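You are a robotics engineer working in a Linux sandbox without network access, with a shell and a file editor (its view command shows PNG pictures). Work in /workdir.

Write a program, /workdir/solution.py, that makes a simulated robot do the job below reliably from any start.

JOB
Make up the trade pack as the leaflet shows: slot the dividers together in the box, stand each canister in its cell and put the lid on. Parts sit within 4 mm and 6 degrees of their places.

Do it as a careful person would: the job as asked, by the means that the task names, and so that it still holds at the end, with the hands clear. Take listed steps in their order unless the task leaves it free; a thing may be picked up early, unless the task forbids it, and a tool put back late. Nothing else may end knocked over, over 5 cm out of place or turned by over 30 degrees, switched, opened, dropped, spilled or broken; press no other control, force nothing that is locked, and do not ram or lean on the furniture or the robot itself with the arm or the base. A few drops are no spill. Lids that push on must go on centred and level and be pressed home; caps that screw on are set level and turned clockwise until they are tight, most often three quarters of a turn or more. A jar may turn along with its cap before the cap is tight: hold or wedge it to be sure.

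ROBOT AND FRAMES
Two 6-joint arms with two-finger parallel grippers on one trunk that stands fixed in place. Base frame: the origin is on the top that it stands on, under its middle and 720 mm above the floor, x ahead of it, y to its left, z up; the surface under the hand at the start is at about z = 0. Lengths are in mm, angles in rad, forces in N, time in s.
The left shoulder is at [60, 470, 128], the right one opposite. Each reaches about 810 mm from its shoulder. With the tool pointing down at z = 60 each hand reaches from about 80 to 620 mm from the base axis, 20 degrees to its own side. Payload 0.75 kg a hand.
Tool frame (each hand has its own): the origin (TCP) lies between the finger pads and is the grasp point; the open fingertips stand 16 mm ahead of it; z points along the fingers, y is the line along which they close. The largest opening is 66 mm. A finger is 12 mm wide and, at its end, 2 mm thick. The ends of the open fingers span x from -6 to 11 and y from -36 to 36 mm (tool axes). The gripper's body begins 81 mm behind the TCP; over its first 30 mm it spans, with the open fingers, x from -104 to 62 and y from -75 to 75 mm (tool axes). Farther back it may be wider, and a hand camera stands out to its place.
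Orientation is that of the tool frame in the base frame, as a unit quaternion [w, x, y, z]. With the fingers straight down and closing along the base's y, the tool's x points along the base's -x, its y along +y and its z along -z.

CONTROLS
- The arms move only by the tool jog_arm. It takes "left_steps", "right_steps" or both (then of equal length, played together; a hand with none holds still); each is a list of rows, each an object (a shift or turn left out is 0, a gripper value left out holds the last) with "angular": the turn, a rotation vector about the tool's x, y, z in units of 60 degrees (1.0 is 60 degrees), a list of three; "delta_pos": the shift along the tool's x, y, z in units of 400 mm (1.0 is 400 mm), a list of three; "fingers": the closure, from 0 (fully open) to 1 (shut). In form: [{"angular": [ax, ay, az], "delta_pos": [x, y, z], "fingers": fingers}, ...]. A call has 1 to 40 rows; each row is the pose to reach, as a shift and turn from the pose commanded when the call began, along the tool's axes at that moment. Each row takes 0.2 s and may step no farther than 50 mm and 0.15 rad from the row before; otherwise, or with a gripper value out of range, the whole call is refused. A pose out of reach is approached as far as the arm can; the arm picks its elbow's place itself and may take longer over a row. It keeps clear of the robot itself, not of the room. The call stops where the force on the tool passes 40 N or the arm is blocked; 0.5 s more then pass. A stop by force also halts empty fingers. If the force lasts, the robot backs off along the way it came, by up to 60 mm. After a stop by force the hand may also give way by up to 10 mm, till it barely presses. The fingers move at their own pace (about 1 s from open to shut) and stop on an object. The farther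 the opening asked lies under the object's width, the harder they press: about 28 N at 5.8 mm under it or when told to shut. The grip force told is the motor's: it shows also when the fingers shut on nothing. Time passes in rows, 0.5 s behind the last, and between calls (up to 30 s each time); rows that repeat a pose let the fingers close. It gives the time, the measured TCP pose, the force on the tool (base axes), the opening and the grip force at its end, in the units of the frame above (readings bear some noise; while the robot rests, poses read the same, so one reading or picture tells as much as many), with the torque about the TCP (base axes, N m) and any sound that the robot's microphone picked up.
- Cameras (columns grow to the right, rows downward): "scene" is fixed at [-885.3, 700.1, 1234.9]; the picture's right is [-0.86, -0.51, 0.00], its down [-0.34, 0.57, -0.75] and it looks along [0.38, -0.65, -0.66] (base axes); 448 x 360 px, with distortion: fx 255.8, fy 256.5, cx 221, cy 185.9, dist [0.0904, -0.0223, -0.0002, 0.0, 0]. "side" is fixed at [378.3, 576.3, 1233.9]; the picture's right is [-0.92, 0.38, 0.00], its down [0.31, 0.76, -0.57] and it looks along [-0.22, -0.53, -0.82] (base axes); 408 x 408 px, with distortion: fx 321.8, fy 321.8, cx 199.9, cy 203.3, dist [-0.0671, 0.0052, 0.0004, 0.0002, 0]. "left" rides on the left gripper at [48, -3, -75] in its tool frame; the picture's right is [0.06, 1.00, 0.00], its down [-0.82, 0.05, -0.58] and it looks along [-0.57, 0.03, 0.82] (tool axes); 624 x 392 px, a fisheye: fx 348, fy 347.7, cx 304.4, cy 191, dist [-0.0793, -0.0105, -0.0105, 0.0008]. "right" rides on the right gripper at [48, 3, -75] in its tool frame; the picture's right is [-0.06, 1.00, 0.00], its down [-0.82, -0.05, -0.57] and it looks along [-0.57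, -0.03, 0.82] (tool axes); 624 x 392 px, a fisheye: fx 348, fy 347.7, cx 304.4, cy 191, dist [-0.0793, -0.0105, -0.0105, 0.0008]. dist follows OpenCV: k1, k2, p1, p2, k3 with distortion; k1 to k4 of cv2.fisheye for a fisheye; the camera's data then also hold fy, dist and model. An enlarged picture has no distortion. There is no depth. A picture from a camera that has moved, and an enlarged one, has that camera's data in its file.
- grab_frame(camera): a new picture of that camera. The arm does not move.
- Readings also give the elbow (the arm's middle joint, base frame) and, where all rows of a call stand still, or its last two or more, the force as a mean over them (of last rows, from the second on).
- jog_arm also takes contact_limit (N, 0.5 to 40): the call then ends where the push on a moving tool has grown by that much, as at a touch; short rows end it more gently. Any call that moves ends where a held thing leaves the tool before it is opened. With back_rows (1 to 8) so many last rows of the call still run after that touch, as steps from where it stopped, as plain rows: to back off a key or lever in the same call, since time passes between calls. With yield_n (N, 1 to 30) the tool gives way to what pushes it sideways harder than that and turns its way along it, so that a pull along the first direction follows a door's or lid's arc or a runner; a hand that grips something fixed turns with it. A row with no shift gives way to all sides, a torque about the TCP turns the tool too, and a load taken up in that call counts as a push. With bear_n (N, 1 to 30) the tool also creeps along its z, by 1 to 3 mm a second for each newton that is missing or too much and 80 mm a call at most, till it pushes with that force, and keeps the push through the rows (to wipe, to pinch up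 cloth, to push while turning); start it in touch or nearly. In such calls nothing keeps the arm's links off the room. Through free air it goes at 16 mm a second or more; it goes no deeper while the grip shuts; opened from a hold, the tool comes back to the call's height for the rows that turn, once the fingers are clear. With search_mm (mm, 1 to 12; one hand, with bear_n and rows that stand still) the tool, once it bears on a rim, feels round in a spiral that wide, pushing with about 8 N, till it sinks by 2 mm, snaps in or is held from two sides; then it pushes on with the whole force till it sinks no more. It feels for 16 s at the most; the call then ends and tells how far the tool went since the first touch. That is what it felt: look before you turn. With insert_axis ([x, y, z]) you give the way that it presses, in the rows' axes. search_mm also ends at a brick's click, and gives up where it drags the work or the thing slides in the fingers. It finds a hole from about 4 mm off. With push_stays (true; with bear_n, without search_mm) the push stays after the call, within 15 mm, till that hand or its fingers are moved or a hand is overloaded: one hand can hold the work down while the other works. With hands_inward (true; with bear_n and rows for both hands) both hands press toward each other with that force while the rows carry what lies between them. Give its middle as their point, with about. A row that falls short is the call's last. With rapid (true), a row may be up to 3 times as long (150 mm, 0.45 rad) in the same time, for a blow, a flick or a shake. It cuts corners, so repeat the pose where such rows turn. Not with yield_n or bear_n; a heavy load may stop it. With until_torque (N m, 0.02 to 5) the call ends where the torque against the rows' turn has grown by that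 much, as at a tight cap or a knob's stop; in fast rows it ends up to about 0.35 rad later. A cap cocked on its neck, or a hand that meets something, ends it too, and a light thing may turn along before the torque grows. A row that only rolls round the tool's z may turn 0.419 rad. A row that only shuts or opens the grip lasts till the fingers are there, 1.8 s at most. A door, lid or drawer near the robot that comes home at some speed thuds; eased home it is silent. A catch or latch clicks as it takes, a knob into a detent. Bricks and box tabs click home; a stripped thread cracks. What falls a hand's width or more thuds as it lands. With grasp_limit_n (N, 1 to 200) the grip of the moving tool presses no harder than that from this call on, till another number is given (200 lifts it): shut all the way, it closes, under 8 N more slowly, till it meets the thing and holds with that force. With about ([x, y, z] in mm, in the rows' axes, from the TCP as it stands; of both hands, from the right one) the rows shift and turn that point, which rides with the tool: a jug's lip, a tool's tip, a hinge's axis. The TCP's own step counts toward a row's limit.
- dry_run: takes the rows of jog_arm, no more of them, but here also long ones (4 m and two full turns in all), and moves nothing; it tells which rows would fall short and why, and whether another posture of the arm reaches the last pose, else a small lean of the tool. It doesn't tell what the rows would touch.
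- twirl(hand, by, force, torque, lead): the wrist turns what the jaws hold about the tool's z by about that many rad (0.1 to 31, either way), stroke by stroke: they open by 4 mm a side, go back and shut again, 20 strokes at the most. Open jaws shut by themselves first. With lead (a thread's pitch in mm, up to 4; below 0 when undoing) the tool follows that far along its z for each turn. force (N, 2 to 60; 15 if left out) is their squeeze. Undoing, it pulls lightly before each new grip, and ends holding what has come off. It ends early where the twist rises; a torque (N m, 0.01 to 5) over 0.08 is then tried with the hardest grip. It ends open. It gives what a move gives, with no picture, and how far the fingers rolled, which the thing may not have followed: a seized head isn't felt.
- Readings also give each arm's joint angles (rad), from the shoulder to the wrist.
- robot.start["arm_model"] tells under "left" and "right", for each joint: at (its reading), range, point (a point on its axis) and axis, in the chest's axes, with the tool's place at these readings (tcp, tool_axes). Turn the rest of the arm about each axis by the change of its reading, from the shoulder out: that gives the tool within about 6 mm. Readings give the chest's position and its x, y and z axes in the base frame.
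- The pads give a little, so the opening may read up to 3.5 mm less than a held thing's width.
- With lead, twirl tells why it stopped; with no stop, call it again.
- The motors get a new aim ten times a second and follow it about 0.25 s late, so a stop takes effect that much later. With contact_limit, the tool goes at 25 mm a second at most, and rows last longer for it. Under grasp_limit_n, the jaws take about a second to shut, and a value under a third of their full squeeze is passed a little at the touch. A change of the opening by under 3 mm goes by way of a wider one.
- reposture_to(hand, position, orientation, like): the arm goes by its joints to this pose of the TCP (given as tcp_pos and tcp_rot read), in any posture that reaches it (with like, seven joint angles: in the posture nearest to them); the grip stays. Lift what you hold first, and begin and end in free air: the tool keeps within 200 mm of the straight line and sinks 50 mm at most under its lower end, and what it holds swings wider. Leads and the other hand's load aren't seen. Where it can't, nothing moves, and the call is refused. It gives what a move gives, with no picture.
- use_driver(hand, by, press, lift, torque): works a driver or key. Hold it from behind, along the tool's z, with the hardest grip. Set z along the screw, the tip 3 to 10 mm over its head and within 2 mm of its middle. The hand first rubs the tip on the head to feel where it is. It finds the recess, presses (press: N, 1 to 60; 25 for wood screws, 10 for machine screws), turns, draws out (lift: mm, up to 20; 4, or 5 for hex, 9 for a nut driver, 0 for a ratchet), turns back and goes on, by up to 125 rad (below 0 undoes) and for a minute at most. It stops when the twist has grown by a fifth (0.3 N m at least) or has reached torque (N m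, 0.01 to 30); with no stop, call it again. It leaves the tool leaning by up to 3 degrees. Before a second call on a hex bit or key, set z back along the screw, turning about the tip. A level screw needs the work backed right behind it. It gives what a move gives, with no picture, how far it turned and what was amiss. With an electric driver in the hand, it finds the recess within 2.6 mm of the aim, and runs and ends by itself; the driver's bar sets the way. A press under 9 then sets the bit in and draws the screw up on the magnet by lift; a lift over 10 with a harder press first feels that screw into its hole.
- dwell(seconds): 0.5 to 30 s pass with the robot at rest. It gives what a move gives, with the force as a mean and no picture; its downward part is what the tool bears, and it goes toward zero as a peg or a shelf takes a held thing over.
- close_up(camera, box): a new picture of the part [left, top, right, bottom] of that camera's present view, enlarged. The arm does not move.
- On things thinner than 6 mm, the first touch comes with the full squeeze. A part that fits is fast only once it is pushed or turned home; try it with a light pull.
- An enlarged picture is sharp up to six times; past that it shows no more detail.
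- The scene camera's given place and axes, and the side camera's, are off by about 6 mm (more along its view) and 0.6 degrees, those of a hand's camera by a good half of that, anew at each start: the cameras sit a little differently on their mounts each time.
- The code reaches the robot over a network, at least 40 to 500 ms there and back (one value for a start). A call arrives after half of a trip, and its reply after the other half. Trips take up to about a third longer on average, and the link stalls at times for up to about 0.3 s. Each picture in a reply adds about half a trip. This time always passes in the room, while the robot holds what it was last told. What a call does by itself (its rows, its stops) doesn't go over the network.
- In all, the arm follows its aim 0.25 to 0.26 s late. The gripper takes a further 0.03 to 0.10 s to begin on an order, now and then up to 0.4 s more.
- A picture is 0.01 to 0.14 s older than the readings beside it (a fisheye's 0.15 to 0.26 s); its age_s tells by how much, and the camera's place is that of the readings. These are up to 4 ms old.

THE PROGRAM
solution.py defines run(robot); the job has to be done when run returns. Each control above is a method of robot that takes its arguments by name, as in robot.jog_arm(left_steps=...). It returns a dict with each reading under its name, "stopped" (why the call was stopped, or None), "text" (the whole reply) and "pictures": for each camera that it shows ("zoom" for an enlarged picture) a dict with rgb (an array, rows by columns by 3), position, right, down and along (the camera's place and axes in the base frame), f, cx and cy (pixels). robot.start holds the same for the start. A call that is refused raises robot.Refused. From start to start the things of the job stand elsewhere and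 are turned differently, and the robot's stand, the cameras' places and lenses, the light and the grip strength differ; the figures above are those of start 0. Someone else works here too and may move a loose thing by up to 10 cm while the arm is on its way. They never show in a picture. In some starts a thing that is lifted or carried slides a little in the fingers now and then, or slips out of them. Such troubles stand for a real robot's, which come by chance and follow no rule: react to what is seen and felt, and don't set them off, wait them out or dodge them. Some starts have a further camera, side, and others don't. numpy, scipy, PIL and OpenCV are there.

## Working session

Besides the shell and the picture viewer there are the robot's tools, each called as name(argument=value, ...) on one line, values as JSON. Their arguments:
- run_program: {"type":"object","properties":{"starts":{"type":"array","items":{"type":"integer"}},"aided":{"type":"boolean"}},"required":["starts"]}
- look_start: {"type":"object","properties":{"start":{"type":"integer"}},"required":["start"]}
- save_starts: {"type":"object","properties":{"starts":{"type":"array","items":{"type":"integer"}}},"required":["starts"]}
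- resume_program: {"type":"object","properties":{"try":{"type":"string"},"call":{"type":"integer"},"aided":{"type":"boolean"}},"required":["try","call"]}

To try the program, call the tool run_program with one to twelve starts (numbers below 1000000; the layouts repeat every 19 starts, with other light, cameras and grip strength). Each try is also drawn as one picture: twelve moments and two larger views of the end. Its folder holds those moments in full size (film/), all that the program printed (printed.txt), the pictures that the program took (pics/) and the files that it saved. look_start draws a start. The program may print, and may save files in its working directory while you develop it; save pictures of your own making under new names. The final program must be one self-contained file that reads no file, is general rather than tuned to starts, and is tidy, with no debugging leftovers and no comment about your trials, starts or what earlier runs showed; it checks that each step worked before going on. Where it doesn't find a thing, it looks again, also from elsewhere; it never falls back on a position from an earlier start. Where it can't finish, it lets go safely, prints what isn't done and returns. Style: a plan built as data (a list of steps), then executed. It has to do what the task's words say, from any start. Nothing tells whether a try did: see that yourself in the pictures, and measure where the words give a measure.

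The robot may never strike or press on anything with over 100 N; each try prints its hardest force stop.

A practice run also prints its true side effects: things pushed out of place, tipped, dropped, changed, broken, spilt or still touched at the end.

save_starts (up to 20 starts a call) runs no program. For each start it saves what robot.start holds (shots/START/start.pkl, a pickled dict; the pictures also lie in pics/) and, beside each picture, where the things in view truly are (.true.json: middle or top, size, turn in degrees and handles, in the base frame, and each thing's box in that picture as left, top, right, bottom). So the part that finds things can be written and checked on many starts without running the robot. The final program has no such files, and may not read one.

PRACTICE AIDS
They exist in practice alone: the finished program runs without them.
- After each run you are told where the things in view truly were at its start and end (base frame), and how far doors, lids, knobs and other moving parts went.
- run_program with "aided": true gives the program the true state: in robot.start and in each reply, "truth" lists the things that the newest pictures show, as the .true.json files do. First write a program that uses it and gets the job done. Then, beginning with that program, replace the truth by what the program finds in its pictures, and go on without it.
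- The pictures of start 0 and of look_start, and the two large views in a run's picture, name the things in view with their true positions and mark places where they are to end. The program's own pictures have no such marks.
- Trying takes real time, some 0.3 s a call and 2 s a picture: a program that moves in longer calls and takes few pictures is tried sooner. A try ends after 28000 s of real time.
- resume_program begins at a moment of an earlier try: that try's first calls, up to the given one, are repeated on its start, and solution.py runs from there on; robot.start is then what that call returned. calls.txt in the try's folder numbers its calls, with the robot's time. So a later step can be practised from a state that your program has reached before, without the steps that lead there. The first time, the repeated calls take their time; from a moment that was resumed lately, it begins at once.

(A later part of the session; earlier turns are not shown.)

```bash
cd /workdir; cat > truth.py <<'E'
import json,glob,pickle
def truth(s):
    T={}
    for f in sorted(glob.glob(f'/workdir/shots/{s}/pics/*.true.json')):
        for t in json.load(open(f))['things']:
            T[(t['name'],tuple(t['centre']))]=t
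    return sorted(T.values(),key=lambda t:t['name'])
def start(s): return pickle.load(open(f'/workdir/shots/{s}/start.pkl','rb'))
E
python3 -c "
from truth import *
for s in range(20):
    st=start(s)
    print('---',s,{k:(v['rgb'].shape[:2],v['f'],v['position'].round().tolist()) for k,v in st['pictures'].items()},st['left_tcp_pos'],st['right_tcp_pos'], st['arm_model']['left']['point'][1],st['chest position'])
    for t in truth(s): print('  ',t['name'],t['centre'],t['size'],t['yaw'],t['tilt'],{k:v for k,v in t.items() if k not in ('name','centre','size','yaw','tilt','box','foot_top_z')} or '')
"
```

```text
--- 0 {'scene': ((360, 448), 255.8, [-885.0, 700.0, 1235.0]), 'right': ((392, 624), 348.0, [283.0, -118.0, 299.0]), 'left': ((392, 624), 348.0, [286.0, 109.0, 298.0]), 'side': ((408, 408), 321.8, [378.0, 576.0, 1234.0])} [333.6, 113.2, 223.9] [331.6, -122.0, 224.0] [60.0, 470.0, 0.0] [0.1, 0.0, 127.9]
   blue canister [554.0, -165.0, 47.0] [38.0, 38.0, 94.0] -80.0 0 
   blue canister [246.0, -233.0, 47.0] [38.0, 38.0, 94.0] 27.0 0 
   divider rack [414.0, 271.0, 12.0] [150.0, 120.0, 24.0] -108.0 0 
   leaflet [614.0, 134.0, 133.0] [420.0, 193.0, 265.0] -89.0 0 
   long divider [457.0, 257.0, 40.0] [131.0, 3.0, 68.0] -108.0 0 
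   red canister [327.0, -140.0, 47.0] [38.0, 38.0, 94.0] 7.0 0 
   red canister [388.0, -221.0, 47.0] [38.0, 38.0, 94.0] -35.0 0 
   short divider [414.0, 271.0, 40.0] [86.0, 3.0, 68.0] -108.0 0 
   short divider [371.0, 284.0, 40.0] [86.0, 3.0, 68.0] -108.0 0 
   trade box [158.0, 101.0, 29.0] [138.0, 93.0, 58.0] 93.0 0 
   trade box lid [394.0, 23.0, 42.0] [146.0, 101.0, 84.0] -144.0 0 
   yellow canister [450.0, -240.0, 47.0] [38.0, 38.0, 94.0] 0.0 0 
   yellow canister [112.0, -269.0, 47.0] [38.0, 38.0, 94.0] 16.0 0 
--- 1 {'scene': ((360, 448), 315.2, [-923.0, 807.0, 1621.0]), 'right': ((392, 624), 348.0, [329.0, -293.0, 300.0]), 'left': ((392, 624), 348.0, [294.0, 82.0, 297.0]), 'side': ((408, 408), 261.7, [-988.0, -1176.0, 1363.0])} [342.2, 84.6, 223.7] [375.2, -297.6, 224.9] [60.0, 470.0, 0.0] [-0.0, 0.0, 128.1]
   blue canister [444.0, -411.0, 47.0] [38.0, 38.0, 94.0] -27.0 0 
   blue canister [180.0, -358.0, 47.0] [38.0, 38.0, 94.0] -128.0 0 
   divider rack [360.0, 189.0, 12.0] [150.0, 120.0, 24.0] -94.0 0 
   leaflet [623.0, 153.0, 133.0] [420.0, 193.0, 265.0] -87.0 0 
   long divider [405.0, 186.0, 40.0] [131.0, 3.0, 68.0] -94.0 0 
   red canister [213.0, -49.0, 47.0] [38.0, 38.0, 94.0] 105.0 0 
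   red canister [331.0, -282.0, 47.0] [38.0, 38.0, 94.0] 104.0 0 
   short divider [360.0, 189.0, 40.0] [86.0, 3.0, 68.0] -94.0 0 
   short divider [315.0, 192.0, 40.0] [86.0, 3.0, 68.0] -94.0 0 
   trade box [436.0, -72.0, 29.0] [138.0, 93.0, 58.0] 91.0 0 
   trade box lid [592.0, -210.0, 42.0] [146.0, 101.0, 84.0] 103.0 0 
   yellow canister [278.0, -101.0, 47.0] [38.0, 38.0, 94.0] -122.0 0 
   yellow canister [326.0, 16.0, 47.0] [38.0, 38.0, 94.0] 19.0 0 
--- 2 {'scene': ((360, 448), 239.1, [-1225.0, 900.0, 983.0]), 'right': ((392, 624), 348.0, [353.0, -429.0, 346.0]), 'left': ((392, 624), 348.0, [350.0, 466.0, 340.0]), 'side': ((408, 408), 263.1, [-989.0, 556.0, 1478.0])} [396.6, 469.6, 265.2] [400.6, -431.5, 271.5] [60.0, 470.0, 0.0] [0.0, 0.1, 128.0]
   blue canister [176.0, -246.0, 47.0] [38.0, 38.0, 94.0] 144.0 0 
   blue canister [518.0, -277.0, 47.0] [38.0, 38.0, 94.0] 156.0 0 
   divider rack [302.0, 140.0, 12.0] [150.0, 120.0, 24.0] -101.0 0 
   long divider [346.0, 132.0, 40.0] [131.0, 3.0, 68.0] -101.0 0 
   red canister [67.0, -208.0, 47.0] [38.0, 38.0, 94.0] -83.0 0 
   red canister [40.0, -306.0, 47.0] [38.0, 38.0, 94.0] -110.0 0 
   short divider [302.0, 140.0, 40.0] [86.0, 3.0, 68.0] -101.0 0 
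   short divider [258.0, 148.0, 40.0] [86.0, 3.0, 68.0] -101.0 0 
   trade box [249.0, -75.0, 29.0] [138.0, 93.0, 58.0] -79.0 0 
   trade box lid [268.0, -452.0, 42.0] [146.0, 101.0, 84.0] 96.0 0 
   yellow canister [355.0, -234.0, 47.0] [38.0, 38.0, 94.0] 120.0 0 
   yellow canister [-28.0, -347.0, 47.0] [38.0, 38.0, 94.0] -124.0 0 
--- 3 {'scene': ((360, 448), 278.5, [-1330.0, 749.0, 996.0]), 'right': ((392, 624), 348.0, [319.0, -389.0, 340.0]), 'left': ((392, 624), 348.0, [350.0, 466.0, 334.0]), 'side': ((408, 408), 346.6, [-1606.0, -1314.0, 1289.0])} [396.7, 469.5, 260.0] [365.8, -390.8, 265.6] [60.0, 470.0, 0.0] [0.0, 0.0, 127.9]
   blue canister [226.0, -319.0, 47.0] [38.0, 38.0, 94.0] -173.0 0 
   blue canister [180.0, -201.0, 47.0] [38.0, 38.0, 94.0] -81.0 0 
   divider rack [203.0, 182.0, 12.0] [150.0, 120.0, 24.0] -66.0 0 
   long divider [244.0, 201.0, 40.0] [131.0, 3.0, 68.0] -66.0 0 
   red canister [322.0, -23.0, 47.0] [38.0, 38.0, 94.0] -70.0 0 
   red canister [85.0, -326.0, 47.0] [38.0, 38.0, 94.0] -58.0 0 
   short divider [203.0, 182.0, 40.0] [86.0, 3.0, 68.0] -66.0 0 
   short divider [162.0, 164.0, 40.0] [86.0, 3.0, 68.0] -66.0 0 
   trade box [212.0, -27.0, 29.0] [138.0, 93.0, 58.0] 94.0 0 
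   trade box lid [399.0, -344.0, 42.0] [146.0, 101.0, 84.0] 108.0 0 
   yellow canister [257.0, -221.0, 47.0] [38.0, 38.0, 94.0] -22.0 0 
   yellow canister [321.0, -114.0, 47.0] [38.0, 38.0, 94.0] -67.0 0 
--- 4 {'scene': ((360, 448), 312.3, [-1029.0, 796.0, 1593.0]), 'right': ((392, 624), 348.0, [348.0, -468.0, 293.0]), 'left': ((392, 624), 348.0, [282.0, 122.0, 298.0]), 'side': ((408, 408), 277.1, [-747.0, -1252.0, 1380.0])} [329.2, 126.3, 224.1] [395.7, -470.8, 218.3] [60.0, 470.0, 0.0] [-0.2, -0.1, 127.9]
   blue canister [388.0, 53.0, 47.0] [38.0, 38.0, 94.0] -81.0 0 
   blue canister [329.0, -125.0, 47.0] [38.0, 38.0, 94.0] 23.0 0 
   divider rack [282.0, 232.0, 12.0] [150.0, 120.0, 24.0] -111.0 0 
   leaflet [537.0, 136.0, 133.0] [420.0, 193.0, 265.0] -88.0 0 
   long divider [324.0, 217.0, 40.0] [131.0, 3.0, 68.0] -111.0 0 
   red canister [152.0, -58.0, 47.0] [38.0, 38.0, 94.0] -73.0 0 
   red canister [130.0, -355.0, 47.0] [38.0, 38.0, 94.0] 175.0 0 
   short divider [282.0, 232.0, 40.0] [86.0, 3.0, 68.0] -111.0 0 
   short divider [240.0, 248.0, 40.0] [86.0, 3.0, 68.0] -111.0 0 
   trade box [282.0, 26.0, 29.0] [138.0, 93.0, 58.0] -107.0 0 
   trade box lid [381.0, -275.0, 42.0] [146.0, 101.0, 84.0] 146.0 0 
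   yellow canister [158.0, 91.0, 47.0] [38.0, 38.0, 94.0] -76.0 0 
   yellow canister [221.0, -247.0, 47.0] [38.0, 38.0, 94.0] -142.0 0 
--- 5 {'scene': ((360, 448), 239.3, [-1208.0, -1166.0, 1160.0]), 'right': ((392, 624), 348.0, [316.0, -202.0, 299.0]), 'left': ((392, 624), 348.0, [284.0, 117.0, 328.0]), 'side': ((408, 408), 283.7, [-886.0, 886.0, 1594.0])} [331.1, 120.8, 254.0] [363.6, -204.4, 224.2] [60.0, 470.0, 0.0] [-0.1, -0.0, 127.9]
   blue canister [236.0, -214.0, 47.0] [38.0, 38.0, 94.0] 111.0 0 
   blue canister [122.0, -185.0, 47.0] [38.0, 38.0, 94.0] 174.0 0 
   divider rack [375.0, 168.0, 12.0] [150.0, 120.0, 24.0] -83.0 0 
   leaflet [594.0, 160.0, 133.0] [420.0, 193.0, 265.0] -90.0 0 
   long divider [420.0, 174.0, 40.0] [131.0, 3.0, 68.0] -83.0 0 
   red canister [169.0, 143.0, 47.0] [38.0, 38.0, 94.0] -64.0 0 
   red canister [350.0, -254.0, 47.0] [38.0, 38.0, 94.0] -3.0 0 
   short divider [375.0, 168.0, 40.0] [86.0, 3.0, 68.0] -83.0 0 
   short divider [331.0, 163.0, 40.0] [86.0, 3.0, 68.0] -83.0 0 
   trade box [218.0, 18.0, 29.0] [138.0, 93.0, 58.0] -77.0 0 
   trade box lid [523.0, -212.0, 42.0] [146.0, 101.0, 84.0] -96.0 0 
   yellow canister [421.0, -107.0, 47.0] [38.0, 38.0, 94.0] 81.0 0 
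   yellow canister [314.0, -170.0, 47.0] [38.0, 38.0, 94.0] 31.0 0 
--- 6 {'scene': ((360, 448), 253.3, [-965.0, -1082.0, 1437.0]), 'right': ((392, 624), 348.0, [279.0, -129.0, 299.0]), 'left': ((392, 624), 348.0, [266.0, 159.0, 299.0]), 'side': ((408, 408), 300.1, [44.0, 553.0, 1437.0])} [313.1, 163.1, 225.1] [327.3, -131.6, 224.4] [60.0, 470.0, 0.0] [-0.1, 0.1, 127.8]
   blue canister [-2.0, -117.0, 47.0] [38.0, 38.0, 94.0] 108.0 0 
   blue canister [247.0, -103.0, 47.0] [38.0, 38.0, 94.0] 170.0 0 
   divider rack [289.0, 266.0, 12.0] [150.0, 120.0, 24.0] -92.0 0 
   leaflet [487.0, 210.0, 133.0] [420.0, 193.0, 265.0] -91.0 0 
   long divider [334.0, 265.0, 40.0] [131.0, 3.0, 68.0] -92.0 0 
   red canister [209.0, -259.0, 47.0] [38.0, 38.0, 94.0] 170.0 0 
   red canister [121.0, 6.0, 47.0] [38.0, 38.0, 94.0] -104.0 0 
   short divider [289.0, 266.0, 40.0] [86.0, 3.0, 68.0] -92.0 0 
   short divider [244.0, 267.0, 40.0] [86.0, 3.0, 68.0] -92.0 0 
   trade box [268.0, 49.0, 29.0] [138.0, 93.0, 58.0] 81.0 0 
   trade box lid [419.0, -114.0, 42.0] [146.0, 101.0, 84.0] -170.0 0 
   yellow canister [123.0, 166.0, 47.0] [38.0, 38.0, 94.0] -161.0 0 
   yellow canister [108.0, -66.0, 47.0] [38.0, 38.0, 94.0] -93.0 0 
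--- 7 {'scene': ((360, 448), 262.7, [-744.0, 683.0, 1404.0]), 'right': ((392, 624), 348.0, [232.0, -214.0, 370.0]), 'left': ((392, 624), 348.0, [240.0, 22.0, 321.0]), 'side': ((408, 408), 368.1, [-1087.0, -1448.0, 1614.0])} [287.0, 24.6, 247.1] [278.5, -217.9, 295.4] [60.0, 470.0, 0.0] [0.2, 0.0, 127.8]
   blue canister [480.0, -97.0, 47.0] [38.0, 38.0, 94.0] 134.0 0 
   blue canister [190.0, -196.0, 47.0] [38.0, 38.0, 94.0] -63.0 0 
   divider rack [191.0, 238.0, 12.0] [150.0, 120.0, 24.0] -127.0 0 
   leaflet [431.0, 195.0, 133.0] [420.0, 193.0, 265.0] -93.0 0 
   long divider [227.0, 211.0, 40.0] [131.0, 3.0, 68.0] -127.0 0 
   red canister [109.0, -147.0, 47.0] [38.0, 38.0, 94.0] -158.0 0 
   red canister [151.0, -76.0, 47.0] [38.0, 38.0, 94.0] -171.0 0 
   short divider [191.0, 238.0, 40.0] [86.0, 3.0, 68.0] -127.0 0 
   short divider [155.0, 265.0, 40.0] [86.0, 3.0, 68.0] -127.0 0 
   trade box [173.0, 36.0, 29.0] [138.0, 93.0, 58.0] 89.0 0 
   trade box lid [306.0, -182.0, 42.0] [146.0, 101.0, 84.0] -77.0 0 
   yellow canister [278.0, -322.0, 47.0] [38.0, 38.0, 94.0] -25.0 0 
   yellow canister [98.0, -311.0, 47.0] [38.0, 38.0, 94.0] -149.0 0 
--- 8 {'scene': ((360, 448), 259.4, [-919.0, 563.0, 1376.0]), 'right': ((392, 624), 348.0, [317.0, -203.0, 299.0]), 'left': ((392, 624), 348.0, [282.0, 123.0, 297.0]), 'side': ((408, 408), 344.6, [-1736.0, -1036.0, 1277.0])} [328.9, 126.4, 223.7] [362.6, -206.1, 224.3] [60.0, 470.0, 0.0] [0.1, 0.1, 128.1]
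   blue canister [411.0, -243.0, 47.0] [38.0, 38.0, 94.0] -142.0 0 
   blue canister [251.0, -3.0, 47.0] [38.0, 38.0, 94.0] 63.0 0 
   divider rack [253.0, 315.0, 12.0] [150.0, 120.0, 24.0] -96.0 0 
   leaflet [531.0, 104.0, 133.0] [420.0, 193.0, 265.0] -105.0 0 
   long divider [298.0, 310.0, 40.0] [131.0, 3.0, 68.0] -96.0 0 
   red canister [264.0, -125.0, 47.0] [38.0, 38.0, 94.0] 57.0 0 
   red canister [125.0, -9.0, 47.0] [38.0, 38.0, 94.0] 55.0 0 
   short divider [253.0, 315.0, 40.0] [86.0, 3.0, 68.0] -96.0 0 
   short divider [208.0, 319.0, 40.0] [86.0, 3.0, 68.0] -96.0 0 
   trade box [251.0, 120.0, 29.0] [138.0, 93.0, 58.0] 2.0 0 
   trade box lid [90.0, -241.0, 42.0] [146.0, 101.0, 84.0] -97.0 0 
   yellow canister [380.0, -171.0, 47.0] [38.0, 38.0, 94.0] -118.0 0 
   yellow canister [343.0, -76.0, 47.0] [38.0, 38.0, 94.0] 102.0 0 
--- 9 {'scene': ((360, 448), 325.6, [-39.0, 619.0, 1409.0]), 'right': ((392, 624), 348.0, [276.0, -139.0, 299.0]), 'left': ((392, 624), 348.0, [289.0, 104.0, 337.0]), 'side': ((408, 408), 282.6, [-1413.0, 1070.0, 948.0])} [335.8, 107.5, 262.7] [323.1, -141.3, 224.2] [60.0, 470.0, 0.0] [0.0, -0.0, 127.9]
   blue canister [414.0, 98.0, 47.0] [38.0, 38.0, 94.0] 100.0 0 
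   blue canister [489.0, 39.0, 47.0] [38.0, 38.0, 94.0] 147.0 0 
   divider rack [411.0, 267.0, 12.0] [150.0, 120.0, 24.0] -120.0 0 
   leaflet [631.0, 121.0, 133.0] [420.0, 193.0, 265.0] -90.0 0 
   long divider [450.0, 244.0, 40.0] [131.0, 3.0, 68.0] -120.0 0 
   red canister [337.0, -268.0, 47.0] [38.0, 38.0, 94.0] 71.0 0 
   red canister [336.0, -359.0, 47.0] [38.0, 38.0, 94.0] 0.0 0 
   short divider [411.0, 267.0, 40.0] [86.0, 3.0, 68.0] -120.0 0 
   short divider [373.0, 290.0, 40.0] [86.0, 3.0, 68.0] -120.0 0 
   trade box [277.0, 76.0, 29.0] [138.0, 93.0, 58.0] -22.0 0 
   trade box lid [514.0, -210.0, 42.0] [146.0, 101.0, 84.0] 49.0 0 
   yellow canister [114.0, -223.0, 47.0] [38.0, 38.0, 94.0] 26.0 0 
   yellow canister [138.0, -84.0, 47.0] [38.0, 38.0, 94.0] -3.0 0 
--- 10 {'scene': ((360, 448), 282.1, [-836.0, 595.0, 1533.0]), 'right': ((392, 624), 348.0, [346.0, -465.0, 277.0]), 'left': ((392, 624), 348.0, [348.0, 467.0, 277.0]), 'side': ((408, 408), 321.6, [-1937.0, 1139.0, 1426.0])} [395.2, 469.9, 203.3] [395.3, -469.6, 203.2] [60.0, 470.0, 0.0] [-0.0, -0.1, 127.9]
   blue canister [177.0, -392.0, 47.0] [38.0, 38.0, 94.0] -140.0 0 
   blue canister [292.0, -179.0, 47.0] [38.0, 38.0, 94.0] -30.0 0 
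   divider rack [221.0, 187.0, 12.0] [150.0, 120.0, 24.0] -102.0 0 
   leaflet [494.0, 60.0, 133.0] [420.0, 193.0, 265.0] -90.0 0 
   long divider [265.0, 178.0, 40.0] [131.0, 3.0, 68.0] -102.0 0 
   red canister [225.0, -294.0, 47.0] [38.0, 38.0, 94.0] 152.0 0 
   red canister [130.0, -275.0, 47.0] [38.0, 38.0, 94.0] 108.0 0 
   short divider [221.0, 187.0, 40.0] [86.0, 3.0, 68.0] -102.0 0 
   short divider [176.0, 196.0, 40.0] [86.0, 3.0, 68.0] -102.0 0 
   trade box [292.0, -18.0, 29.0] [138.0, 93.0, 58.0] 27.0 0 
   trade box lid [434.0, -325.0, 42.0] [146.0, 101.0, 84.0] -123.0 0 
   yellow canister [152.0, -123.0, 47.0] [38.0, 38.0, 94.0] -129.0 0 
   yellow canister [168.0, 47.0, 47.0] [38.0, 38.0, 94.0] 104.0 0 
--- 11 {'scene': ((360, 448), 242.3, [-1148.0, -1238.0, 1191.0]), 'right': ((392, 624), 348.0, [285.0, -117.0, 298.0]), 'left': ((392, 624), 348.0, [252.0, 184.0, 343.0]), 'side': ((408, 408), 247.2, [-880.0, 594.0, 1458.0])} [299.2, 187.3, 268.9] [331.7, -119.3, 223.8] [60.0, 470.0, 0.0] [-0.0, 0.1, 127.9]
   blue canister [164.0, 192.0, 47.0] [38.0, 38.0, 94.0] 3.0 0 
   blue canister [131.0, -331.0, 47.0] [38.0, 38.0, 94.0] 110.0 0 
   divider rack [327.0, 322.0, 12.0] [150.0, 120.0, 24.0] -87.0 0 
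   leaflet [529.0, 161.0, 133.0] [420.0, 193.0, 265.0] -95.0 0 
   long divider [372.0, 325.0, 40.0] [131.0, 3.0, 68.0] -87.0 0 
   red canister [151.0, -175.0, 47.0] [38.0, 38.0, 94.0] -13.0 0 
   red canister [133.0, -25.0, 47.0] [38.0, 38.0, 94.0] -85.0 0 
   short divider [327.0, 322.0, 40.0] [86.0, 3.0, 68.0] -87.0 0 
   short divider [283.0, 320.0, 40.0] [86.0, 3.0, 68.0] -87.0 0 
   trade box [288.0, 110.0, 29.0] [138.0, 93.0, 58.0] 171.0 0 
   trade box lid [511.0, -182.0, 42.0] [146.0, 101.0, 84.0] -171.0 0 
   yellow canister [226.0, -125.0, 47.0] [38.0, 38.0, 94.0] 65.0 0 
   yellow canister [245.0, -208.0, 47.0] [38.0, 38.0, 94.0] -151.0 0 
--- 12 {'scene': ((360, 448), 240.7, [-1278.0, -1277.0, 1024.0]), 'right': ((392, 624), 348.0, [287.0, -247.0, 327.0]), 'left': ((392, 624), 348.0, [232.0, 67.0, 351.0]), 'side': ((408, 408), 245.8, [-987.0, 345.0, 1429.0])} [279.0, 71.6, 276.8] [335.2, -249.2, 252.0] [60.0, 470.0, 0.0] [0.1, 0.1, 128.0]
   blue canister [108.0, -148.0, 47.0] [38.0, 38.0, 94.0] 6.0 0 
   blue canister [393.0, -318.0, 47.0] [38.0, 38.0, 94.0] 34.0 0 
   divider rack [362.0, 217.0, 12.0] [150.0, 120.0, 24.0] -94.0 0 
   leaflet [644.0, 60.0, 133.0] [420.0, 193.0, 265.0] -90.0 0 
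   long divider [407.0, 213.0, 40.0] [131.0, 3.0, 68.0] -94.0 0 
   red canister [336.0, -135.0, 47.0] [38.0, 38.0, 94.0] 29.0 0 
   red canister [281.0, -322.0, 47.0] [38.0, 38.0, 94.0] 110.0 0 
   short divider [362.0, 217.0, 40.0] [86.0, 3.0, 68.0] -94.0 0 
   short divider [317.0, 220.0, 40.0] [86.0, 3.0, 68.0] -94.0 0 
   trade box [264.0, 18.0, 29.0] [138.0, 93.0, 58.0] 164.0 0 
   trade box lid [549.0, -273.0, 42.0] [146.0, 101.0, 84.0] 43.0 0 
   yellow canister [406.0, -167.0, 47.0] [38.0, 38.0, 94.0] 22.0 0 
   yellow canister [418.0, -65.0, 47.0] [38.0, 38.0, 94.0] 172.0 0 
--- 13 {'scene': ((360, 448), 273.8, [-302.0, 641.0, 1411.0]), 'right': ((392, 624), 348.0, [257.0, -179.0, 363.0]), 'left': ((392, 624), 348.0, [230.0, 76.0, 350.0]), 'side': ((408, 408), 326.2, [-1010.0, -1335.0, 1158.0])} [277.7, 79.0, 276.2] [303.0, -181.6, 288.4] [60.0, 470.0, 0.0] [-0.2, 0.1, 128.1]
   blue canister [370.0, -13.0, 47.0] [38.0, 38.0, 94.0] 88.0 0 
   blue canister [254.0, 54.0, 47.0] [38.0, 38.0, 94.0] 38.0 0 
   divider rack [196.0, 210.0, 12.0] [150.0, 120.0, 24.0] -102.0 0 
   leaflet [581.0, 155.0, 133.0] [420.0, 193.0, 265.0] -91.0 0 
   long divider [240.0, 200.0, 40.0] [131.0, 3.0, 68.0] -102.0 0 
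   red canister [321.0, -304.0, 47.0] [38.0, 38.0, 94.0] -29.0 0 
   red canister [78.0, -266.0, 47.0] [38.0, 38.0, 94.0] -176.0 0 
   short divider [196.0, 210.0, 40.0] [86.0, 3.0, 68.0] -102.0 0 
   short divider [152.0, 219.0, 40.0] [86.0, 3.0, 68.0] -102.0 0 
   trade box [379.0, 114.0, 29.0] [138.0, 93.0, 58.0] 12.0 0 
   trade box lid [335.0, -161.0, 42.0] [146.0, 101.0, 84.0] -101.0 0 
   yellow canister [103.0, -98.0, 47.0] [38.0, 38.0, 94.0] -165.0 0 
   yellow canister [147.0, 35.0, 47.0] [38.0, 38.0, 94.0] 178.0 0 
--- 14 {'scene': ((360, 448), 255.8, [-1103.0, 553.0, 1180.0]), 'right': ((392, 624), 348.0, [260.0, -282.0, 394.0]), 'left': ((392, 624), 348.0, [240.0, 11.0, 297.0]), 'side': ((408, 408), 255.2, [514.0, -1387.0, 1163.0])} [287.5, 14.9, 222.6] [306.4, -284.7, 318.3] [60.0, 470.0, 0.0] [-0.1, 0.2, 127.9]
   blue canister [224.0, 13.0, 47.0] [38.0, 38.0, 94.0] 58.0 0 
   blue canister [400.0, -244.0, 47.0] [38.0, 38.0, 94.0] -154.0 0 
   divider rack [354.0, 121.0, 12.0] [150.0, 120.0, 24.0] -75.0 0 
   leaflet [593.0, 91.0, 133.0] [420.0, 193.0, 265.0] -78.0 0 
   long divider [397.0, 132.0, 40.0] [131.0, 3.0, 68.0] -75.0 0 
   red canister [253.0, -390.0, 47.0] [38.0, 38.0, 94.0] -86.0 0 
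   red canister [522.0, -487.0, 47.0] [38.0, 38.0, 94.0] 61.0 0 
   short divider [354.0, 121.0, 40.0] [86.0, 3.0, 68.0] -75.0 0 
   short divider [310.0, 110.0, 40.0] [86.0, 3.0, 68.0] -75.0 0 
   trade box [216.0, -124.0, 29.0] [138.0, 93.0, 58.0] -86.0 0 
   trade box lid [612.0, -305.0, 42.0] [146.0, 101.0, 84.0] 107.0 0 
   yellow canister [392.0, -49.0, 47.0] [38.0, 38.0, 94.0] 112.0 0 
   yellow canister [269.0, -242.0, 47.0] [38.0, 38.0, 94.0] -129.0 0 
--- 15 {'scene': ((360, 448), 257.9, [-937.0, 775.0, 1254.0]), 'right': ((392, 624), 348.0, [284.0, -114.0, 299.0]), 'left': ((392, 624), 348.0, [284.0, 115.0, 298.0]), 'side': ((408, 408), 297.6, [-64.0, 794.0, 1357.0])} [331.9, 118.6, 223.6] [331.8, -119.2, 223.8] [60.0, 470.0, 0.0] [-0.1, -0.1, 128.2]
   blue canister [406.0, 83.0, 47.0] [38.0, 38.0, 94.0] -38.0 0 
   blue canister [325.0, -111.0, 47.0] [38.0, 38.0, 94.0] 106.0 0 
   divider rack [217.0, 305.0, 12.0] [150.0, 120.0, 24.0] -62.0 0 
   leaflet [568.0, 185.0, 133.0] [420.0, 193.0, 265.0] -96.0 0 
   long divider [257.0, 326.0, 40.0] [131.0, 3.0, 68.0] -62.0 0 
   red canister [75.0, -190.0, 47.0] [38.0, 38.0, 94.0] -62.0 0 
   red canister [337.0, 12.0, 47.0] [38.0, 38.0, 94.0] -141.0 0 
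   short divider [217.0, 305.0, 40.0] [86.0, 3.0, 68.0] -62.0 0 
   short divider [177.0, 283.0, 40.0] [86.0, 3.0, 68.0] -62.0 0 
   trade box [213.0, 73.0, 29.0] [138.0, 93.0, 58.0] 21.0 0 
   trade box lid [547.0, -188.0, 42.0] [146.0, 101.0, 84.0] 165.0 0 
   yellow canister [411.0, -109.0, 47.0] [38.0, 38.0, 94.0] -117.0 0 
   yellow canister [251.0, -48.0, 47.0] [38.0, 38.0, 94.0] 82.0 0 
--- 16 {'scene': ((360, 448), 239.2, [632.0, -985.0, 1172.0]), 'right': ((392, 624), 348.0, [274.0, -144.0, 299.0]), 'left': ((392, 624), 348.0, [294.0, 84.0, 328.0]), 'side': ((408, 408), 294.8, [-613.0, 1184.0, 1339.0])} [341.8, 86.7, 254.2] [320.3, -147.4, 224.2] [60.0, 470.0, 0.0] [0.1, 0.0, 128.1]
   blue canister [231.0, -93.0, 47.0] [38.0, 38.0, 94.0] 68.0 0 
   blue canister [328.0, -389.0, 47.0] [38.0, 38.0, 94.0] -89.0 0 
   divider rack [426.0, 272.0, 12.0] [150.0, 120.0, 24.0] -92.0 0 
   leaflet [650.0, 95.0, 133.0] [420.0, 193.0, 265.0] -90.0 0 
   long divider [471.0, 271.0, 40.0] [131.0, 3.0, 68.0] -92.0 0 
   red canister [479.0, 69.0, 47.0] [38.0, 38.0, 94.0] -94.0 0 
   red canister [319.0, -238.0, 47.0] [38.0, 38.0, 94.0] -156.0 0 
   short divider [426.0, 272.0, 40.0] [86.0, 3.0, 68.0] -92.0 0 
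   short divider [381.0, 274.0, 40.0] [86.0, 3.0, 68.0] -92.0 0 
   trade box [316.0, 31.0, 29.0] [138.0, 93.0, 58.0] 31.0 0 
   trade box lid [495.0, -316.0, 42.0] [146.0, 101.0, 84.0] 66.0 0 
   yellow canister [311.0, -170.0, 47.0] [38.0, 38.0, 94.0] -65.0 0 
   yellow canister [245.0, -248.0, 47.0] [38.0, 38.0, 94.0] -75.0 0 
--- 17 {'scene': ((360, 448), 216.8, [-1152.0, -925.0, 1365.0]), 'right': ((392, 624), 348.0, [273.0, -144.0, 299.0]), 'left': ((392, 624), 348.0, [260.0, 172.0, 368.0]), 'side': ((408, 408), 434.4, [-1781.0, -1476.0, 1562.0])} [307.0, 175.2, 293.7] [319.5, -148.4, 224.2] [60.0, 470.0, 0.0] [0.1, 0.0, 128.0]
   blue canister [381.0, 32.0, 47.0] [38.0, 38.0, 94.0] -88.0 0 
   blue canister [253.0, -307.0, 47.0] [38.0, 38.0, 94.0] 175.0 0 
   divider rack [372.0, 250.0, 12.0] [150.0, 120.0, 24.0] -90.0 0 
   leaflet [568.0, 198.0, 133.0] [420.0, 193.0, 265.0] -93.0 0 
   long divider [417.0, 250.0, 40.0] [131.0, 3.0, 68.0] -90.0 0 
   red canister [304.0, -231.0, 47.0] [38.0, 38.0, 94.0] 99.0 0 
   red canister [351.0, -33.0, 47.0] [38.0, 38.0, 94.0] -176.0 0 
   short divider [372.0, 250.0, 40.0] [86.0, 3.0, 68.0] -90.0 0 
   short divider [327.0, 250.0, 40.0] [86.0, 3.0, 68.0] -90.0 0 
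   trade box [178.0, 106.0, 29.0] [138.0, 93.0, 58.0] 140.0 0 
   trade box lid [429.0, -181.0, 42.0] [146.0, 101.0, 84.0] 11.0 0 
   yellow canister [139.0, -18.0, 47.0] [38.0, 38.0, 94.0] 3.0 0 
   yellow canister [57.0, -238.0, 47.0] [38.0, 38.0, 94.0] -141.0 0 
--- 18 {'scene': ((360, 448), 280.7, [-294.0, -854.0, 1621.0]), 'right': ((392, 624), 348.0, [225.0, -97.0, 346.0]), 'left': ((392, 624), 348.0, [280.0, 130.0, 332.0]), 'side': ((408, 408), 239.5, [-905.0, 728.0, 1171.0])} [327.1, 132.5, 258.1] [271.0, -99.6, 271.1] [60.0, 470.0, 0.0] [0.1, 0.1, 127.9]
   blue canister [123.0, -210.0, 47.0] [38.0, 38.0, 94.0] 121.0 0 
   blue canister [339.0, -322.0, 47.0] [38.0, 38.0, 94.0] -114.0 0 
   divider rack [328.0, 254.0, 12.0] [150.0, 120.0, 24.0] -116.0 0 
   leaflet [642.0, 107.0, 133.0] [420.0, 193.0, 265.0] -90.0 0 
   long divider [368.0, 234.0, 40.0] [131.0, 3.0, 68.0] -116.0 0 
   red canister [421.0, -53.0, 47.0] [38.0, 38.0, 94.0] 42.0 0 
   red canister [467.0, -317.0, 47.0] [38.0, 38.0, 94.0] -143.0 0 
   short divider [328.0, 254.0, 40.0] [86.0, 3.0, 68.0] -116.0 0 
   short divider [288.0, 274.0, 40.0] [86.0, 3.0, 68.0] -116.0 0 
   trade box [278.0, -9.0, 29.0] [138.0, 93.0, 58.0] 19.0 0 
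   trade box lid [429.0, -186.0, 42.0] [146.0, 101.0, 84.0] 103.0 0 
   yellow canister [288.0, 106.0, 47.0] [38.0, 38.0, 94.0] 18.0 0 
   yellow canister [406.0, 65.0, 47.0] [38.0, 38.0, 94.0] 98.0 0 
--- 19 {'scene': ((360, 448), 302.2, [-120.0, 605.0, 1421.0]), 'right': ((392, 624), 348.0, [316.0, -200.0, 299.0]), 'left': ((392, 624), 348.0, [290.0, 100.0, 324.0]), 'side': ((408, 408), 273.4, [459.0, 177.0, 1421.0])} [336.5, 104.5, 250.1] [364.9, -203.0, 224.8] [60.0, 470.0, 0.0] [0.1, -0.0, 128.1]
   blue canister [554.0, -165.0, 47.0] [38.0, 38.0, 94.0] -80.0 0 
   blue canister [246.0, -233.0, 47.0] [38.0, 38.0, 94.0] 27.0 0 
   divider rack [414.0, 271.0, 12.0] [150.0, 120.0, 24.0] -108.0 0 
   leaflet [614.0, 134.0, 133.0] [420.0, 193.0, 265.0] -89.0 0 
   long divider [457.0, 257.0, 40.0] [131.0, 3.0, 68.0] -108.0 0 
   red canister [327.0, -140.0, 47.0] [38.0, 38.0, 94.0] 7.0 0 
   red canister [388.0, -221.0, 47.0] [38.0, 38.0, 94.0] -35.0 0 
   short divider [414.0, 271.0, 40.0] [86.0, 3.0, 68.0] -108.0 0 
   short divider [371.0, 284.0, 40.0] [86.0, 3.0, 68.0] -108.0 0 
   trade box [158.0, 101.0, 29.0] [138.0, 93.0, 58.0] 93.0 0 
   trade box lid [394.0, 23.0, 42.0] [146.0, 101.0, 84.0] -144.0 0 
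   yellow canister [450.0, -240.0, 47.0] [38.0, 38.0, 94.0] 0.0 0 
   yellow canister [112.0, -269.0, 47.0] [38.0, 38.0, 94.0] 16.0 0 
```

```bash
cd /workdir; mkdir -p v; cat > mont.py <<'E'
import sys,cv2,numpy as np
def mont(files,out,cols=2,scale=1.0,labels=None):
    ims=[cv2.imread(f) if isinstance(f,str) else f for f in files]
    ims=[cv2.resize(i,None,fx=scale,fy=scale,interpolation=cv2.INTER_CUBIC if scale>1 else cv2.INTER_AREA) for i in ims]
    h=max(i.shape[0] for i in ims); w=max(i.shape[1] for i in ims)
    rows=(len(ims)+cols-1)//cols
    M=np.zeros((rows*h,cols*w,3),np.uint8)
    for k,i in enumerate(ims):
        i=i.copy()
        lab=labels[k] if labels else (files[k][-32:] if isinstance(files[k],str) else '')
        cv2.putText(i,str(lab),(3,12),0,0.4,(0,0,0),3);cv2.putText(i,str(lab),(3,12),0,0.4,(0,255,255),1)
        M[k//cols*h:k//cols*h+i.shape[0],k%cols*w:k%cols*w+i.shape[1]]=i
    cv2.imwrite(out,M)
if __name__=='__main__':
    mont(sys.argv[4:],sys.argv[1],int(sys.argv[2]),float(sys.argv[3]))
E
python3 mont.py v/a.png 4 0.9 shots/{1,2,3,5,9,16}/pics/000_{scene,side}.png
cat > solution.py <<'E'
import numpy as np
def run(robot):
    T=robot.start['truth']
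    print(T)
    for cam in ('scene','side'):
        r=robot.grab_frame(camera=cam)
        print(r['text'])
        print(r['truth'])
        for t in r['truth']:
            if t['name'] in('leaflet','divider rack','trade box','trade box lid'):
                b=t['box']
                z=robot.close_up(camera=cam,box=[b[0]-4,b[1]-4,b[2]+4,b[3]+4])
                print(z['text'],{k:(v if k!='rgb' else v.shape) for k,v in z['pictures']['zoom'].items()})
E
```

```text
(no output)
```

View /workdir/v/a.png

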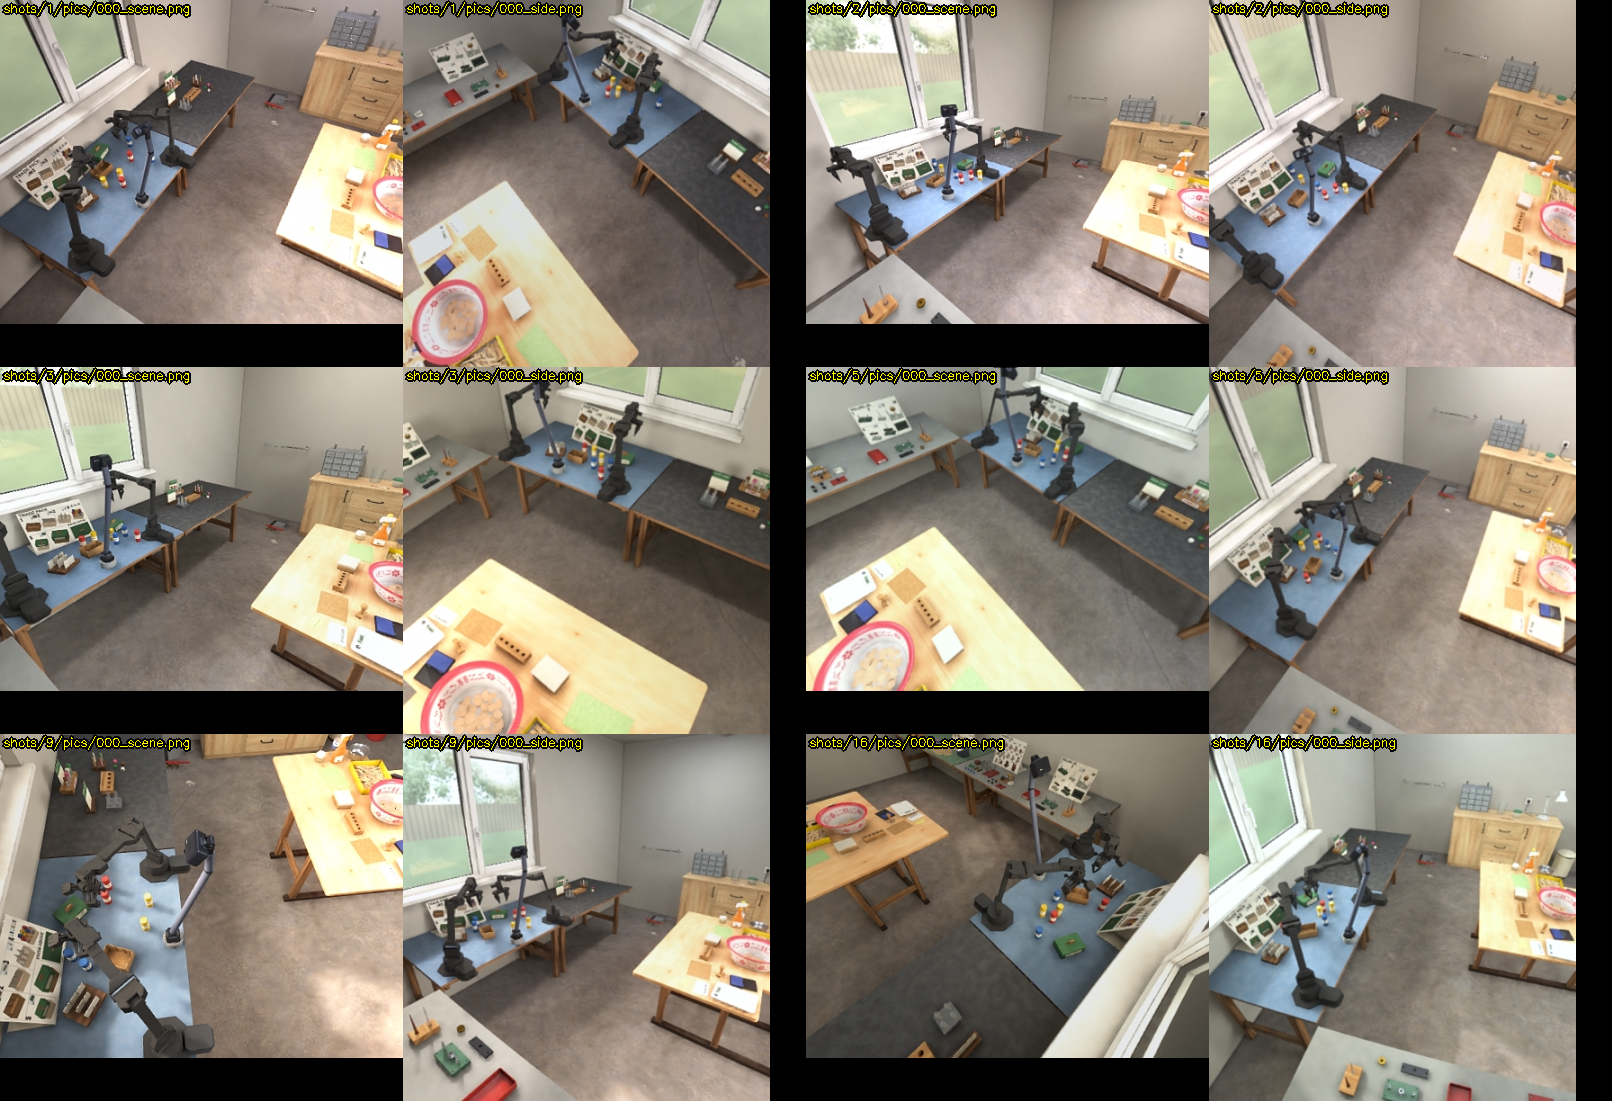

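run_program(starts=[0], aided=true)

```text
start 0: the program crashed; ended at 0 s after 1 calls; force stops 0; side effects: none; picture: runs/002_start0/film.png
truly, at the start (base frame, mm): trade box middle [158.0, 101.0, 29.0], turned 93.0 degrees; long divider middle [457.0, 257.0, 40.0], turned -108.0 degrees; short divider middle [414.0, 271.0, 40.0], turned -108.0 degrees; short divider middle [371.0, 284.0, 40.0], turned -108.0 degrees; red canister middle [327.0, -140.0, 47.0], turned 7.0 degrees; red canister middle [388.0, -221.0, 47.0], turned -35.0 degrees; yellow canister middle [450.0, -240.0, 47.0], turned 0.0 degrees; yellow canister middle [112.0, -269.0, 47.0], turned 16.0 degrees; blue canister middle [554.0, -165.0, 47.0], turned -80.0 degrees; blue canister middle [246.0, -233.0, 47.0], turned 27.0 degrees; trade box lid middle [394.0, 23.0, 42.0], turned -144.0 degrees; divider rack middle [414.0, 271.0, 12.0], turned -108.0 degrees; leaflet middle [614.0, 134.0, 133.0], turned -89.0 degrees
truly, at the end (base frame, mm): trade box middle [158.0, 101.0, 29.0], turned 93.0 degrees; long divider middle [457.0, 257.0, 40.0], turned -108.0 degrees; short divider middle [414.0, 271.0, 40.0], turned -108.0 degrees; short divider middle [371.0, 284.0, 40.0], turned -108.0 degrees; red canister middle [327.0, -140.0, 47.0], turned 7.0 degrees; red canister middle [388.0, -221.0, 47.0], turned -35.0 degrees; yellow canister middle [450.0, -240.0, 47.0], turned 0.0 degrees; yellow canister middle [112.0, -269.0, 47.0], turned 16.0 degrees; blue canister middle [554.0, -165.0, 47.0], turned -80.0 degrees; blue canister middle [246.0, -233.0, 47.0], turned 27.0 degrees; trade box lid middle [394.0, 23.0, 42.0], turned -144.0 degrees; divider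 rack middle [414.0, 271.0, 12.0], turned -108.0 degrees; leaflet middle [614.0, 134.0, 133.0], turned -89.0 degrees
, 101.0, 84.0], 'yaw': -144.0, 'tilt': 0, 'foot_top_z': [0.0, 84.0]}, {'name': 'divider rack', 'centre': [414.0, 271.0, 12.0], 'size': [150.0, 120.0, 24.0], 'yaw': -108.0, 'tilt': 0, 'foot_top_z': [0.0, 24.0]}, {'name': 'leaflet', 'centre': [614.0, 134.0, 133.0], 'size': [420.0, 193.0, 265.0], 'yaw': -89.0, 'tilt': 0, 'foot_top_z': [0.0, 265.0]}]
taken
[{'name': 'trade box', 'centre': [158.0, 101.0, 29.0], 'size': [138.0, 93.0, 58.0], 'yaw': 93.0, 'tilt': 0, 'foot_top_z': [0.0, 58.0]}, {'name': 'long divider', 'centre': [457.0, 257.0, 40.0], 'size': [131.0, 3.0, 68.0], 'yaw': -108.0, 'tilt': 0, 'foot_top_z': [6.0, 74.0]}, {'name': 'short divider', 'centre': [414.0, 271.0, 40.0], 'size': [86.0, 3.0, 68.0], 'yaw': -108.0, 'tilt': 0, 'foot_top_z': [6.0, 74.0]}, {'name': 'short divider', 'centre': [371.0, 284.0, 40.0], 'size': [86.0, 3.0, 68.0], 'yaw': -108.0, 'tilt': 0, 'foot_top_z': [6.0, 74.0]}, {'name': 'red canister', 'centre': [327.0, -140.0, 47.0], 'size': [38.0, 38.0, 94.0], 'yaw': 7.0, 'tilt': 0, 'foot_top_z': [0.0, 94.0]}, {'name': 'red canister', 'centre': [388.0, -221.0, 47.0], 'size': [38.0, 38.0, 94.0], 'yaw': -35.0, 'tilt': 0, 'foot_top_z': [0.0, 94.0]}, {'name': 'yellow canister', 'centre': [450.0, -240.0, 47.0], 'size': [38.0, 38.0, 94.0], 'yaw': 0.0, 'tilt': 0, 'foot_top_z': [0.0, 94.0]}, {'name': 'yellow canister', 'centre': [112.0, -269.0, 47.0], 'size': [38.0, 38.0, 94.0], 'yaw': 16.0, 'tilt': 0, 'foot_top_z': [0.0, 94.0]}, {'name': 'blue canister', 'centre': [554.0, -165.0, 47.0], 'size': [38.0, 38.0, 94.0], 'yaw': -80.0, 'tilt': 0, 'foot_top_z': [0.0, 94.0]}, {'name': 'blue canister', 'centre': [246.0, -233.0, 47.0], 'size': [38.0, 38.0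, 94.0], 'yaw': 27.0, 'tilt': 0, 'foot_top_z': [0.0, 94.0]}, {'name': 'trade box lid', 'centre': [394.0, 23.0, 42.0], 'size': [146.0, 101.0, 84.0], 'yaw': -144.0, 'tilt': 0, 'foot_top_z': [0.0, 84.0]}, {'name': 'divider rack', 'centre': [414.0, 271.0, 12.0], 'size': [150.0, 120.0, 24.0], 'yaw': -108.0, 'tilt': 0, 'foot_top_z': [0.0, 24.0]}, {'name': 'leaflet', 'centre': [614.0, 134.0, 133.0], 'size': [420.0, 193.0, 265.0], 'yaw': -89.0, 'tilt': 0, 'foot_top_z': [0.0, 265.0]}]
Traceback (most recent call last):
  File "solution.py", line 11, in run
    b=t['box']
      ~^^^^^^^
KeyError: 'box'
```

```bash
cd /workdir; cat > solution.py <<'E'
import numpy as np, cv2
def proj(p,P):
    R=np.array([p['right'],p['down'],p['along']]); q=(np.asarray(P,float)-p['position'])@R.T
    x=q[:,0]/q[:,2];y=q[:,1]/q[:,2];r2=x*x+y*y;d=p['dist'];k=1+d[0]*r2+d[1]*r2*r2
    return np.c_[x*k*p['f']+p['cx'],y*k*p['fy']+p['cy']]
def run(robot):
    for cam in ('scene','side'):
        p=robot.start['pictures'][cam]
        for t in robot.start['truth']:
            if t['name'] in('leaflet','divider rack','trade box','trade box lid'):
                c=np.array(t['centre']);s=np.array(t['size'])/2;a=np.radians(t['yaw'])
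                R=np.array([[np.cos(a),-np.sin(a),0],[np.sin(a),np.cos(a),0],[0,0,1]])
                u=proj(p,[c+R@(s*[i,j,k]) for i in(-1,1) for j in (-1,1) for k in (-1,1)])
                b=[int(max(0,u[:,0].min()-3)),int(max(0,u[:,1].min()-3)),int(u[:,0].max()+3),int(u[:,1].max()+3)]
                z=robot.close_up(camera=cam,box=b)
                print(b,z['text'],{k:(v if k!='rgb' else v.shape) for k,v in z['pictures']['zoom'].items()})
    print(robot.dwell(seconds=0.5)['text'])
E
```

```text
(no output)
```

run_program(starts=[10], aided=true)

```text
start 10: the program ran to its end; ended at 7 s after 9 calls; force stops 0; side effects: none; picture: runs/003_start10/film.png
truly, at the start (base frame, mm): trade box middle [292.0, -18.0, 29.0], turned 27.0 degrees; long divider middle [265.0, 178.0, 40.0], turned -102.0 degrees; short divider middle [221.0, 187.0, 40.0], turned -102.0 degrees; short divider middle [176.0, 196.0, 40.0], turned -102.0 degrees; red canister middle [225.0, -294.0, 47.0], turned 152.0 degrees; red canister middle [130.0, -275.0, 47.0], turned 108.0 degrees; yellow canister middle [152.0, -123.0, 47.0], turned -129.0 degrees; yellow canister middle [168.0, 47.0, 47.0], turned 104.0 degrees; blue canister middle [177.0, -392.0, 47.0], turned -140.0 degrees; blue canister middle [292.0, -179.0, 47.0], turned -30.0 degrees; trade box lid middle [434.0, -325.0, 42.0], turned -123.0 degrees; divider rack middle [221.0, 187.0, 12.0], turned -102.0 degrees; leaflet middle [494.0, 60.0, 133.0], turned -90.0 degrees
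truly, at the end (base frame, mm): trade box middle [292.0, -18.0, 29.0], turned 27.0 degrees; long divider middle [265.0, 178.0, 40.0], turned -102.0 degrees; short divider middle [221.0, 187.0, 40.0], turned -102.0 degrees; short divider middle [176.0, 196.0, 40.0], turned -102.0 degrees; red canister middle [225.0, -294.0, 47.0], turned 152.0 degrees; red canister middle [130.0, -275.0, 47.0], turned 108.0 degrees; yellow canister middle [152.0, -123.0, 47.0], turned -129.0 degrees; yellow canister middle [168.0, 47.0, 47.0], turned 104.0 degrees; blue canister middle [177.0, -392.0, 47.0], turned -140.0 degrees; blue canister middle [292.0, -179.0, 47.0], turned -30.0 degrees; trade box lid middle [434.0, -325.0, 42.0], turned -123.0 degrees; divider rack middle [221.0, 187.0, 12.0], turned -102.0 degrees; leaflet middle [494.0, 60.0, 133.0], turned -90.0 degrees
.554 , -0.7935]), 'f': 2702.4, 'cx': 1493.7, 'cy': -271.8, 'age_s': 0.091, 'rgb': (358, 448, 3)}
[0, 144, 103, 238] 3.89 times; it has an f, cx and cy of its own {'position': array([-836. ,  594.9, 1532.8]), 'right': array([-0.9104, -0.4137,  0.    ]), 'down': array([-0.3283,  0.7225, -0.6085]), 'along': array([ 0.2517, -0.554 , -0.7935]), 'f': 1096.5, 'cx': 860.7, 'cy': 159.7, 'age_s': 0.094, 'rgb': (358, 448, 3)}
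[99, 192, 125, 212] 14.75 times; it has an f, cx and cy of its own {'position': array([-1937.1,  1138.7,  1425.9]), 'right': array([-0.7065, -0.7077,  0.    ]), 'down': array([-0.358 ,  0.3574, -0.8626]), 'along': array([ 0.6104, -0.6095, -0.5059]), 'f': 4743.8, 'cx': 1508.2, 'cy': 223.7, 'age_s': 0.102, 'rgb': (408, 408, 3)}
[121, 174, 143, 194] 14.75 times; it has an f, cx and cy of its own {'position': array([-1937.1,  1138.7,  1425.9]), 'right': array([-0.7065, -0.7077,  0.    ]), 'down': array([-0.358 ,  0.3574, -0.8626]), 'along': array([ 0.6104, -0.6095, -0.5059]), 'f': 4743.8, 'cx': 1209.2, 'cy': 490.1, 'age_s': 0.098, 'rgb': (408, 408, 3)}
[81, 206, 110, 226] 13.76 times; it has an f, cx and cy of its own {'position': array([-1937.1,  1138.7,  1425.9]), 'right': array([-0.7065, -0.7077,  0.    ]), 'down': array([-0.358 ,  0.3574, -0.8626]), 'along': array([ 0.6104, -0.6095, -0.5059]), 'f': 4425.7, 'cx': 1652.1, 'cy': 27.9, 'age_s': 0.089, 'rgb': (408, 408, 3)}
[57, 160, 122, 216] 6.10 times; it has an f, cx and cy of its own {'position': array([-1937.1,  1138.7,  1425.9]), 'right': array([-0.7065, -0.7077,  0.    ]), 'down': array([-0.358 ,  0.3574, -0.8626]), 'along': array([ 0.6104, -0.6095, -0.5059]), 'f': 1961.3, 'cx': 885.0, 'cy': 298.8, 'age_s': 0.092, 'rgb': (408, 408, 3)}
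clock: 6.7
left_tcp_pos: [395.2, 469.8, 203.0]
left_tcp_rot: [-0.007, 0.002, 1.0, 0.001]
left_ft_force: [2.0, 0.1, 0.9]
left_mean force: [1.53, 0.16, 1.19]
left_moment: [0.0, 0.18, 0.02]
left_grip_width: 66.0
left_gripper_force: 0.1
left_joint angles: [0.0, -0.066, 0.0, 1.733, -0.002, 1.491, -0.003]
left_elbow: [99.9, 468.9, 432.3]
right_tcp_pos: [395.3, -469.7, 203.0]
right_tcp_rot: [-0.007, 0.0, 1.0, -0.001]
right_ft_force: [1.5, -0.2, 0.3]
right_mean force: [1.43, 0.07, 1.09]
right_moment: [0.03, 0.14, -0.01]
right_grip_width: 65.7
right_gripper_force: 0.0
right_joint angles: [0.002, -0.066, 0.0, 1.733, -0.002, 1.491, 0.002]
right_elbow: [97.9, -469.7, 432.4]
chest position: [-0.0, -0.1, 127.9]
chest axes: [[1.0, 0.0, 0.0], [0.0, 1.0, 0.0], [0.0, 0.0, 1.0]]
```

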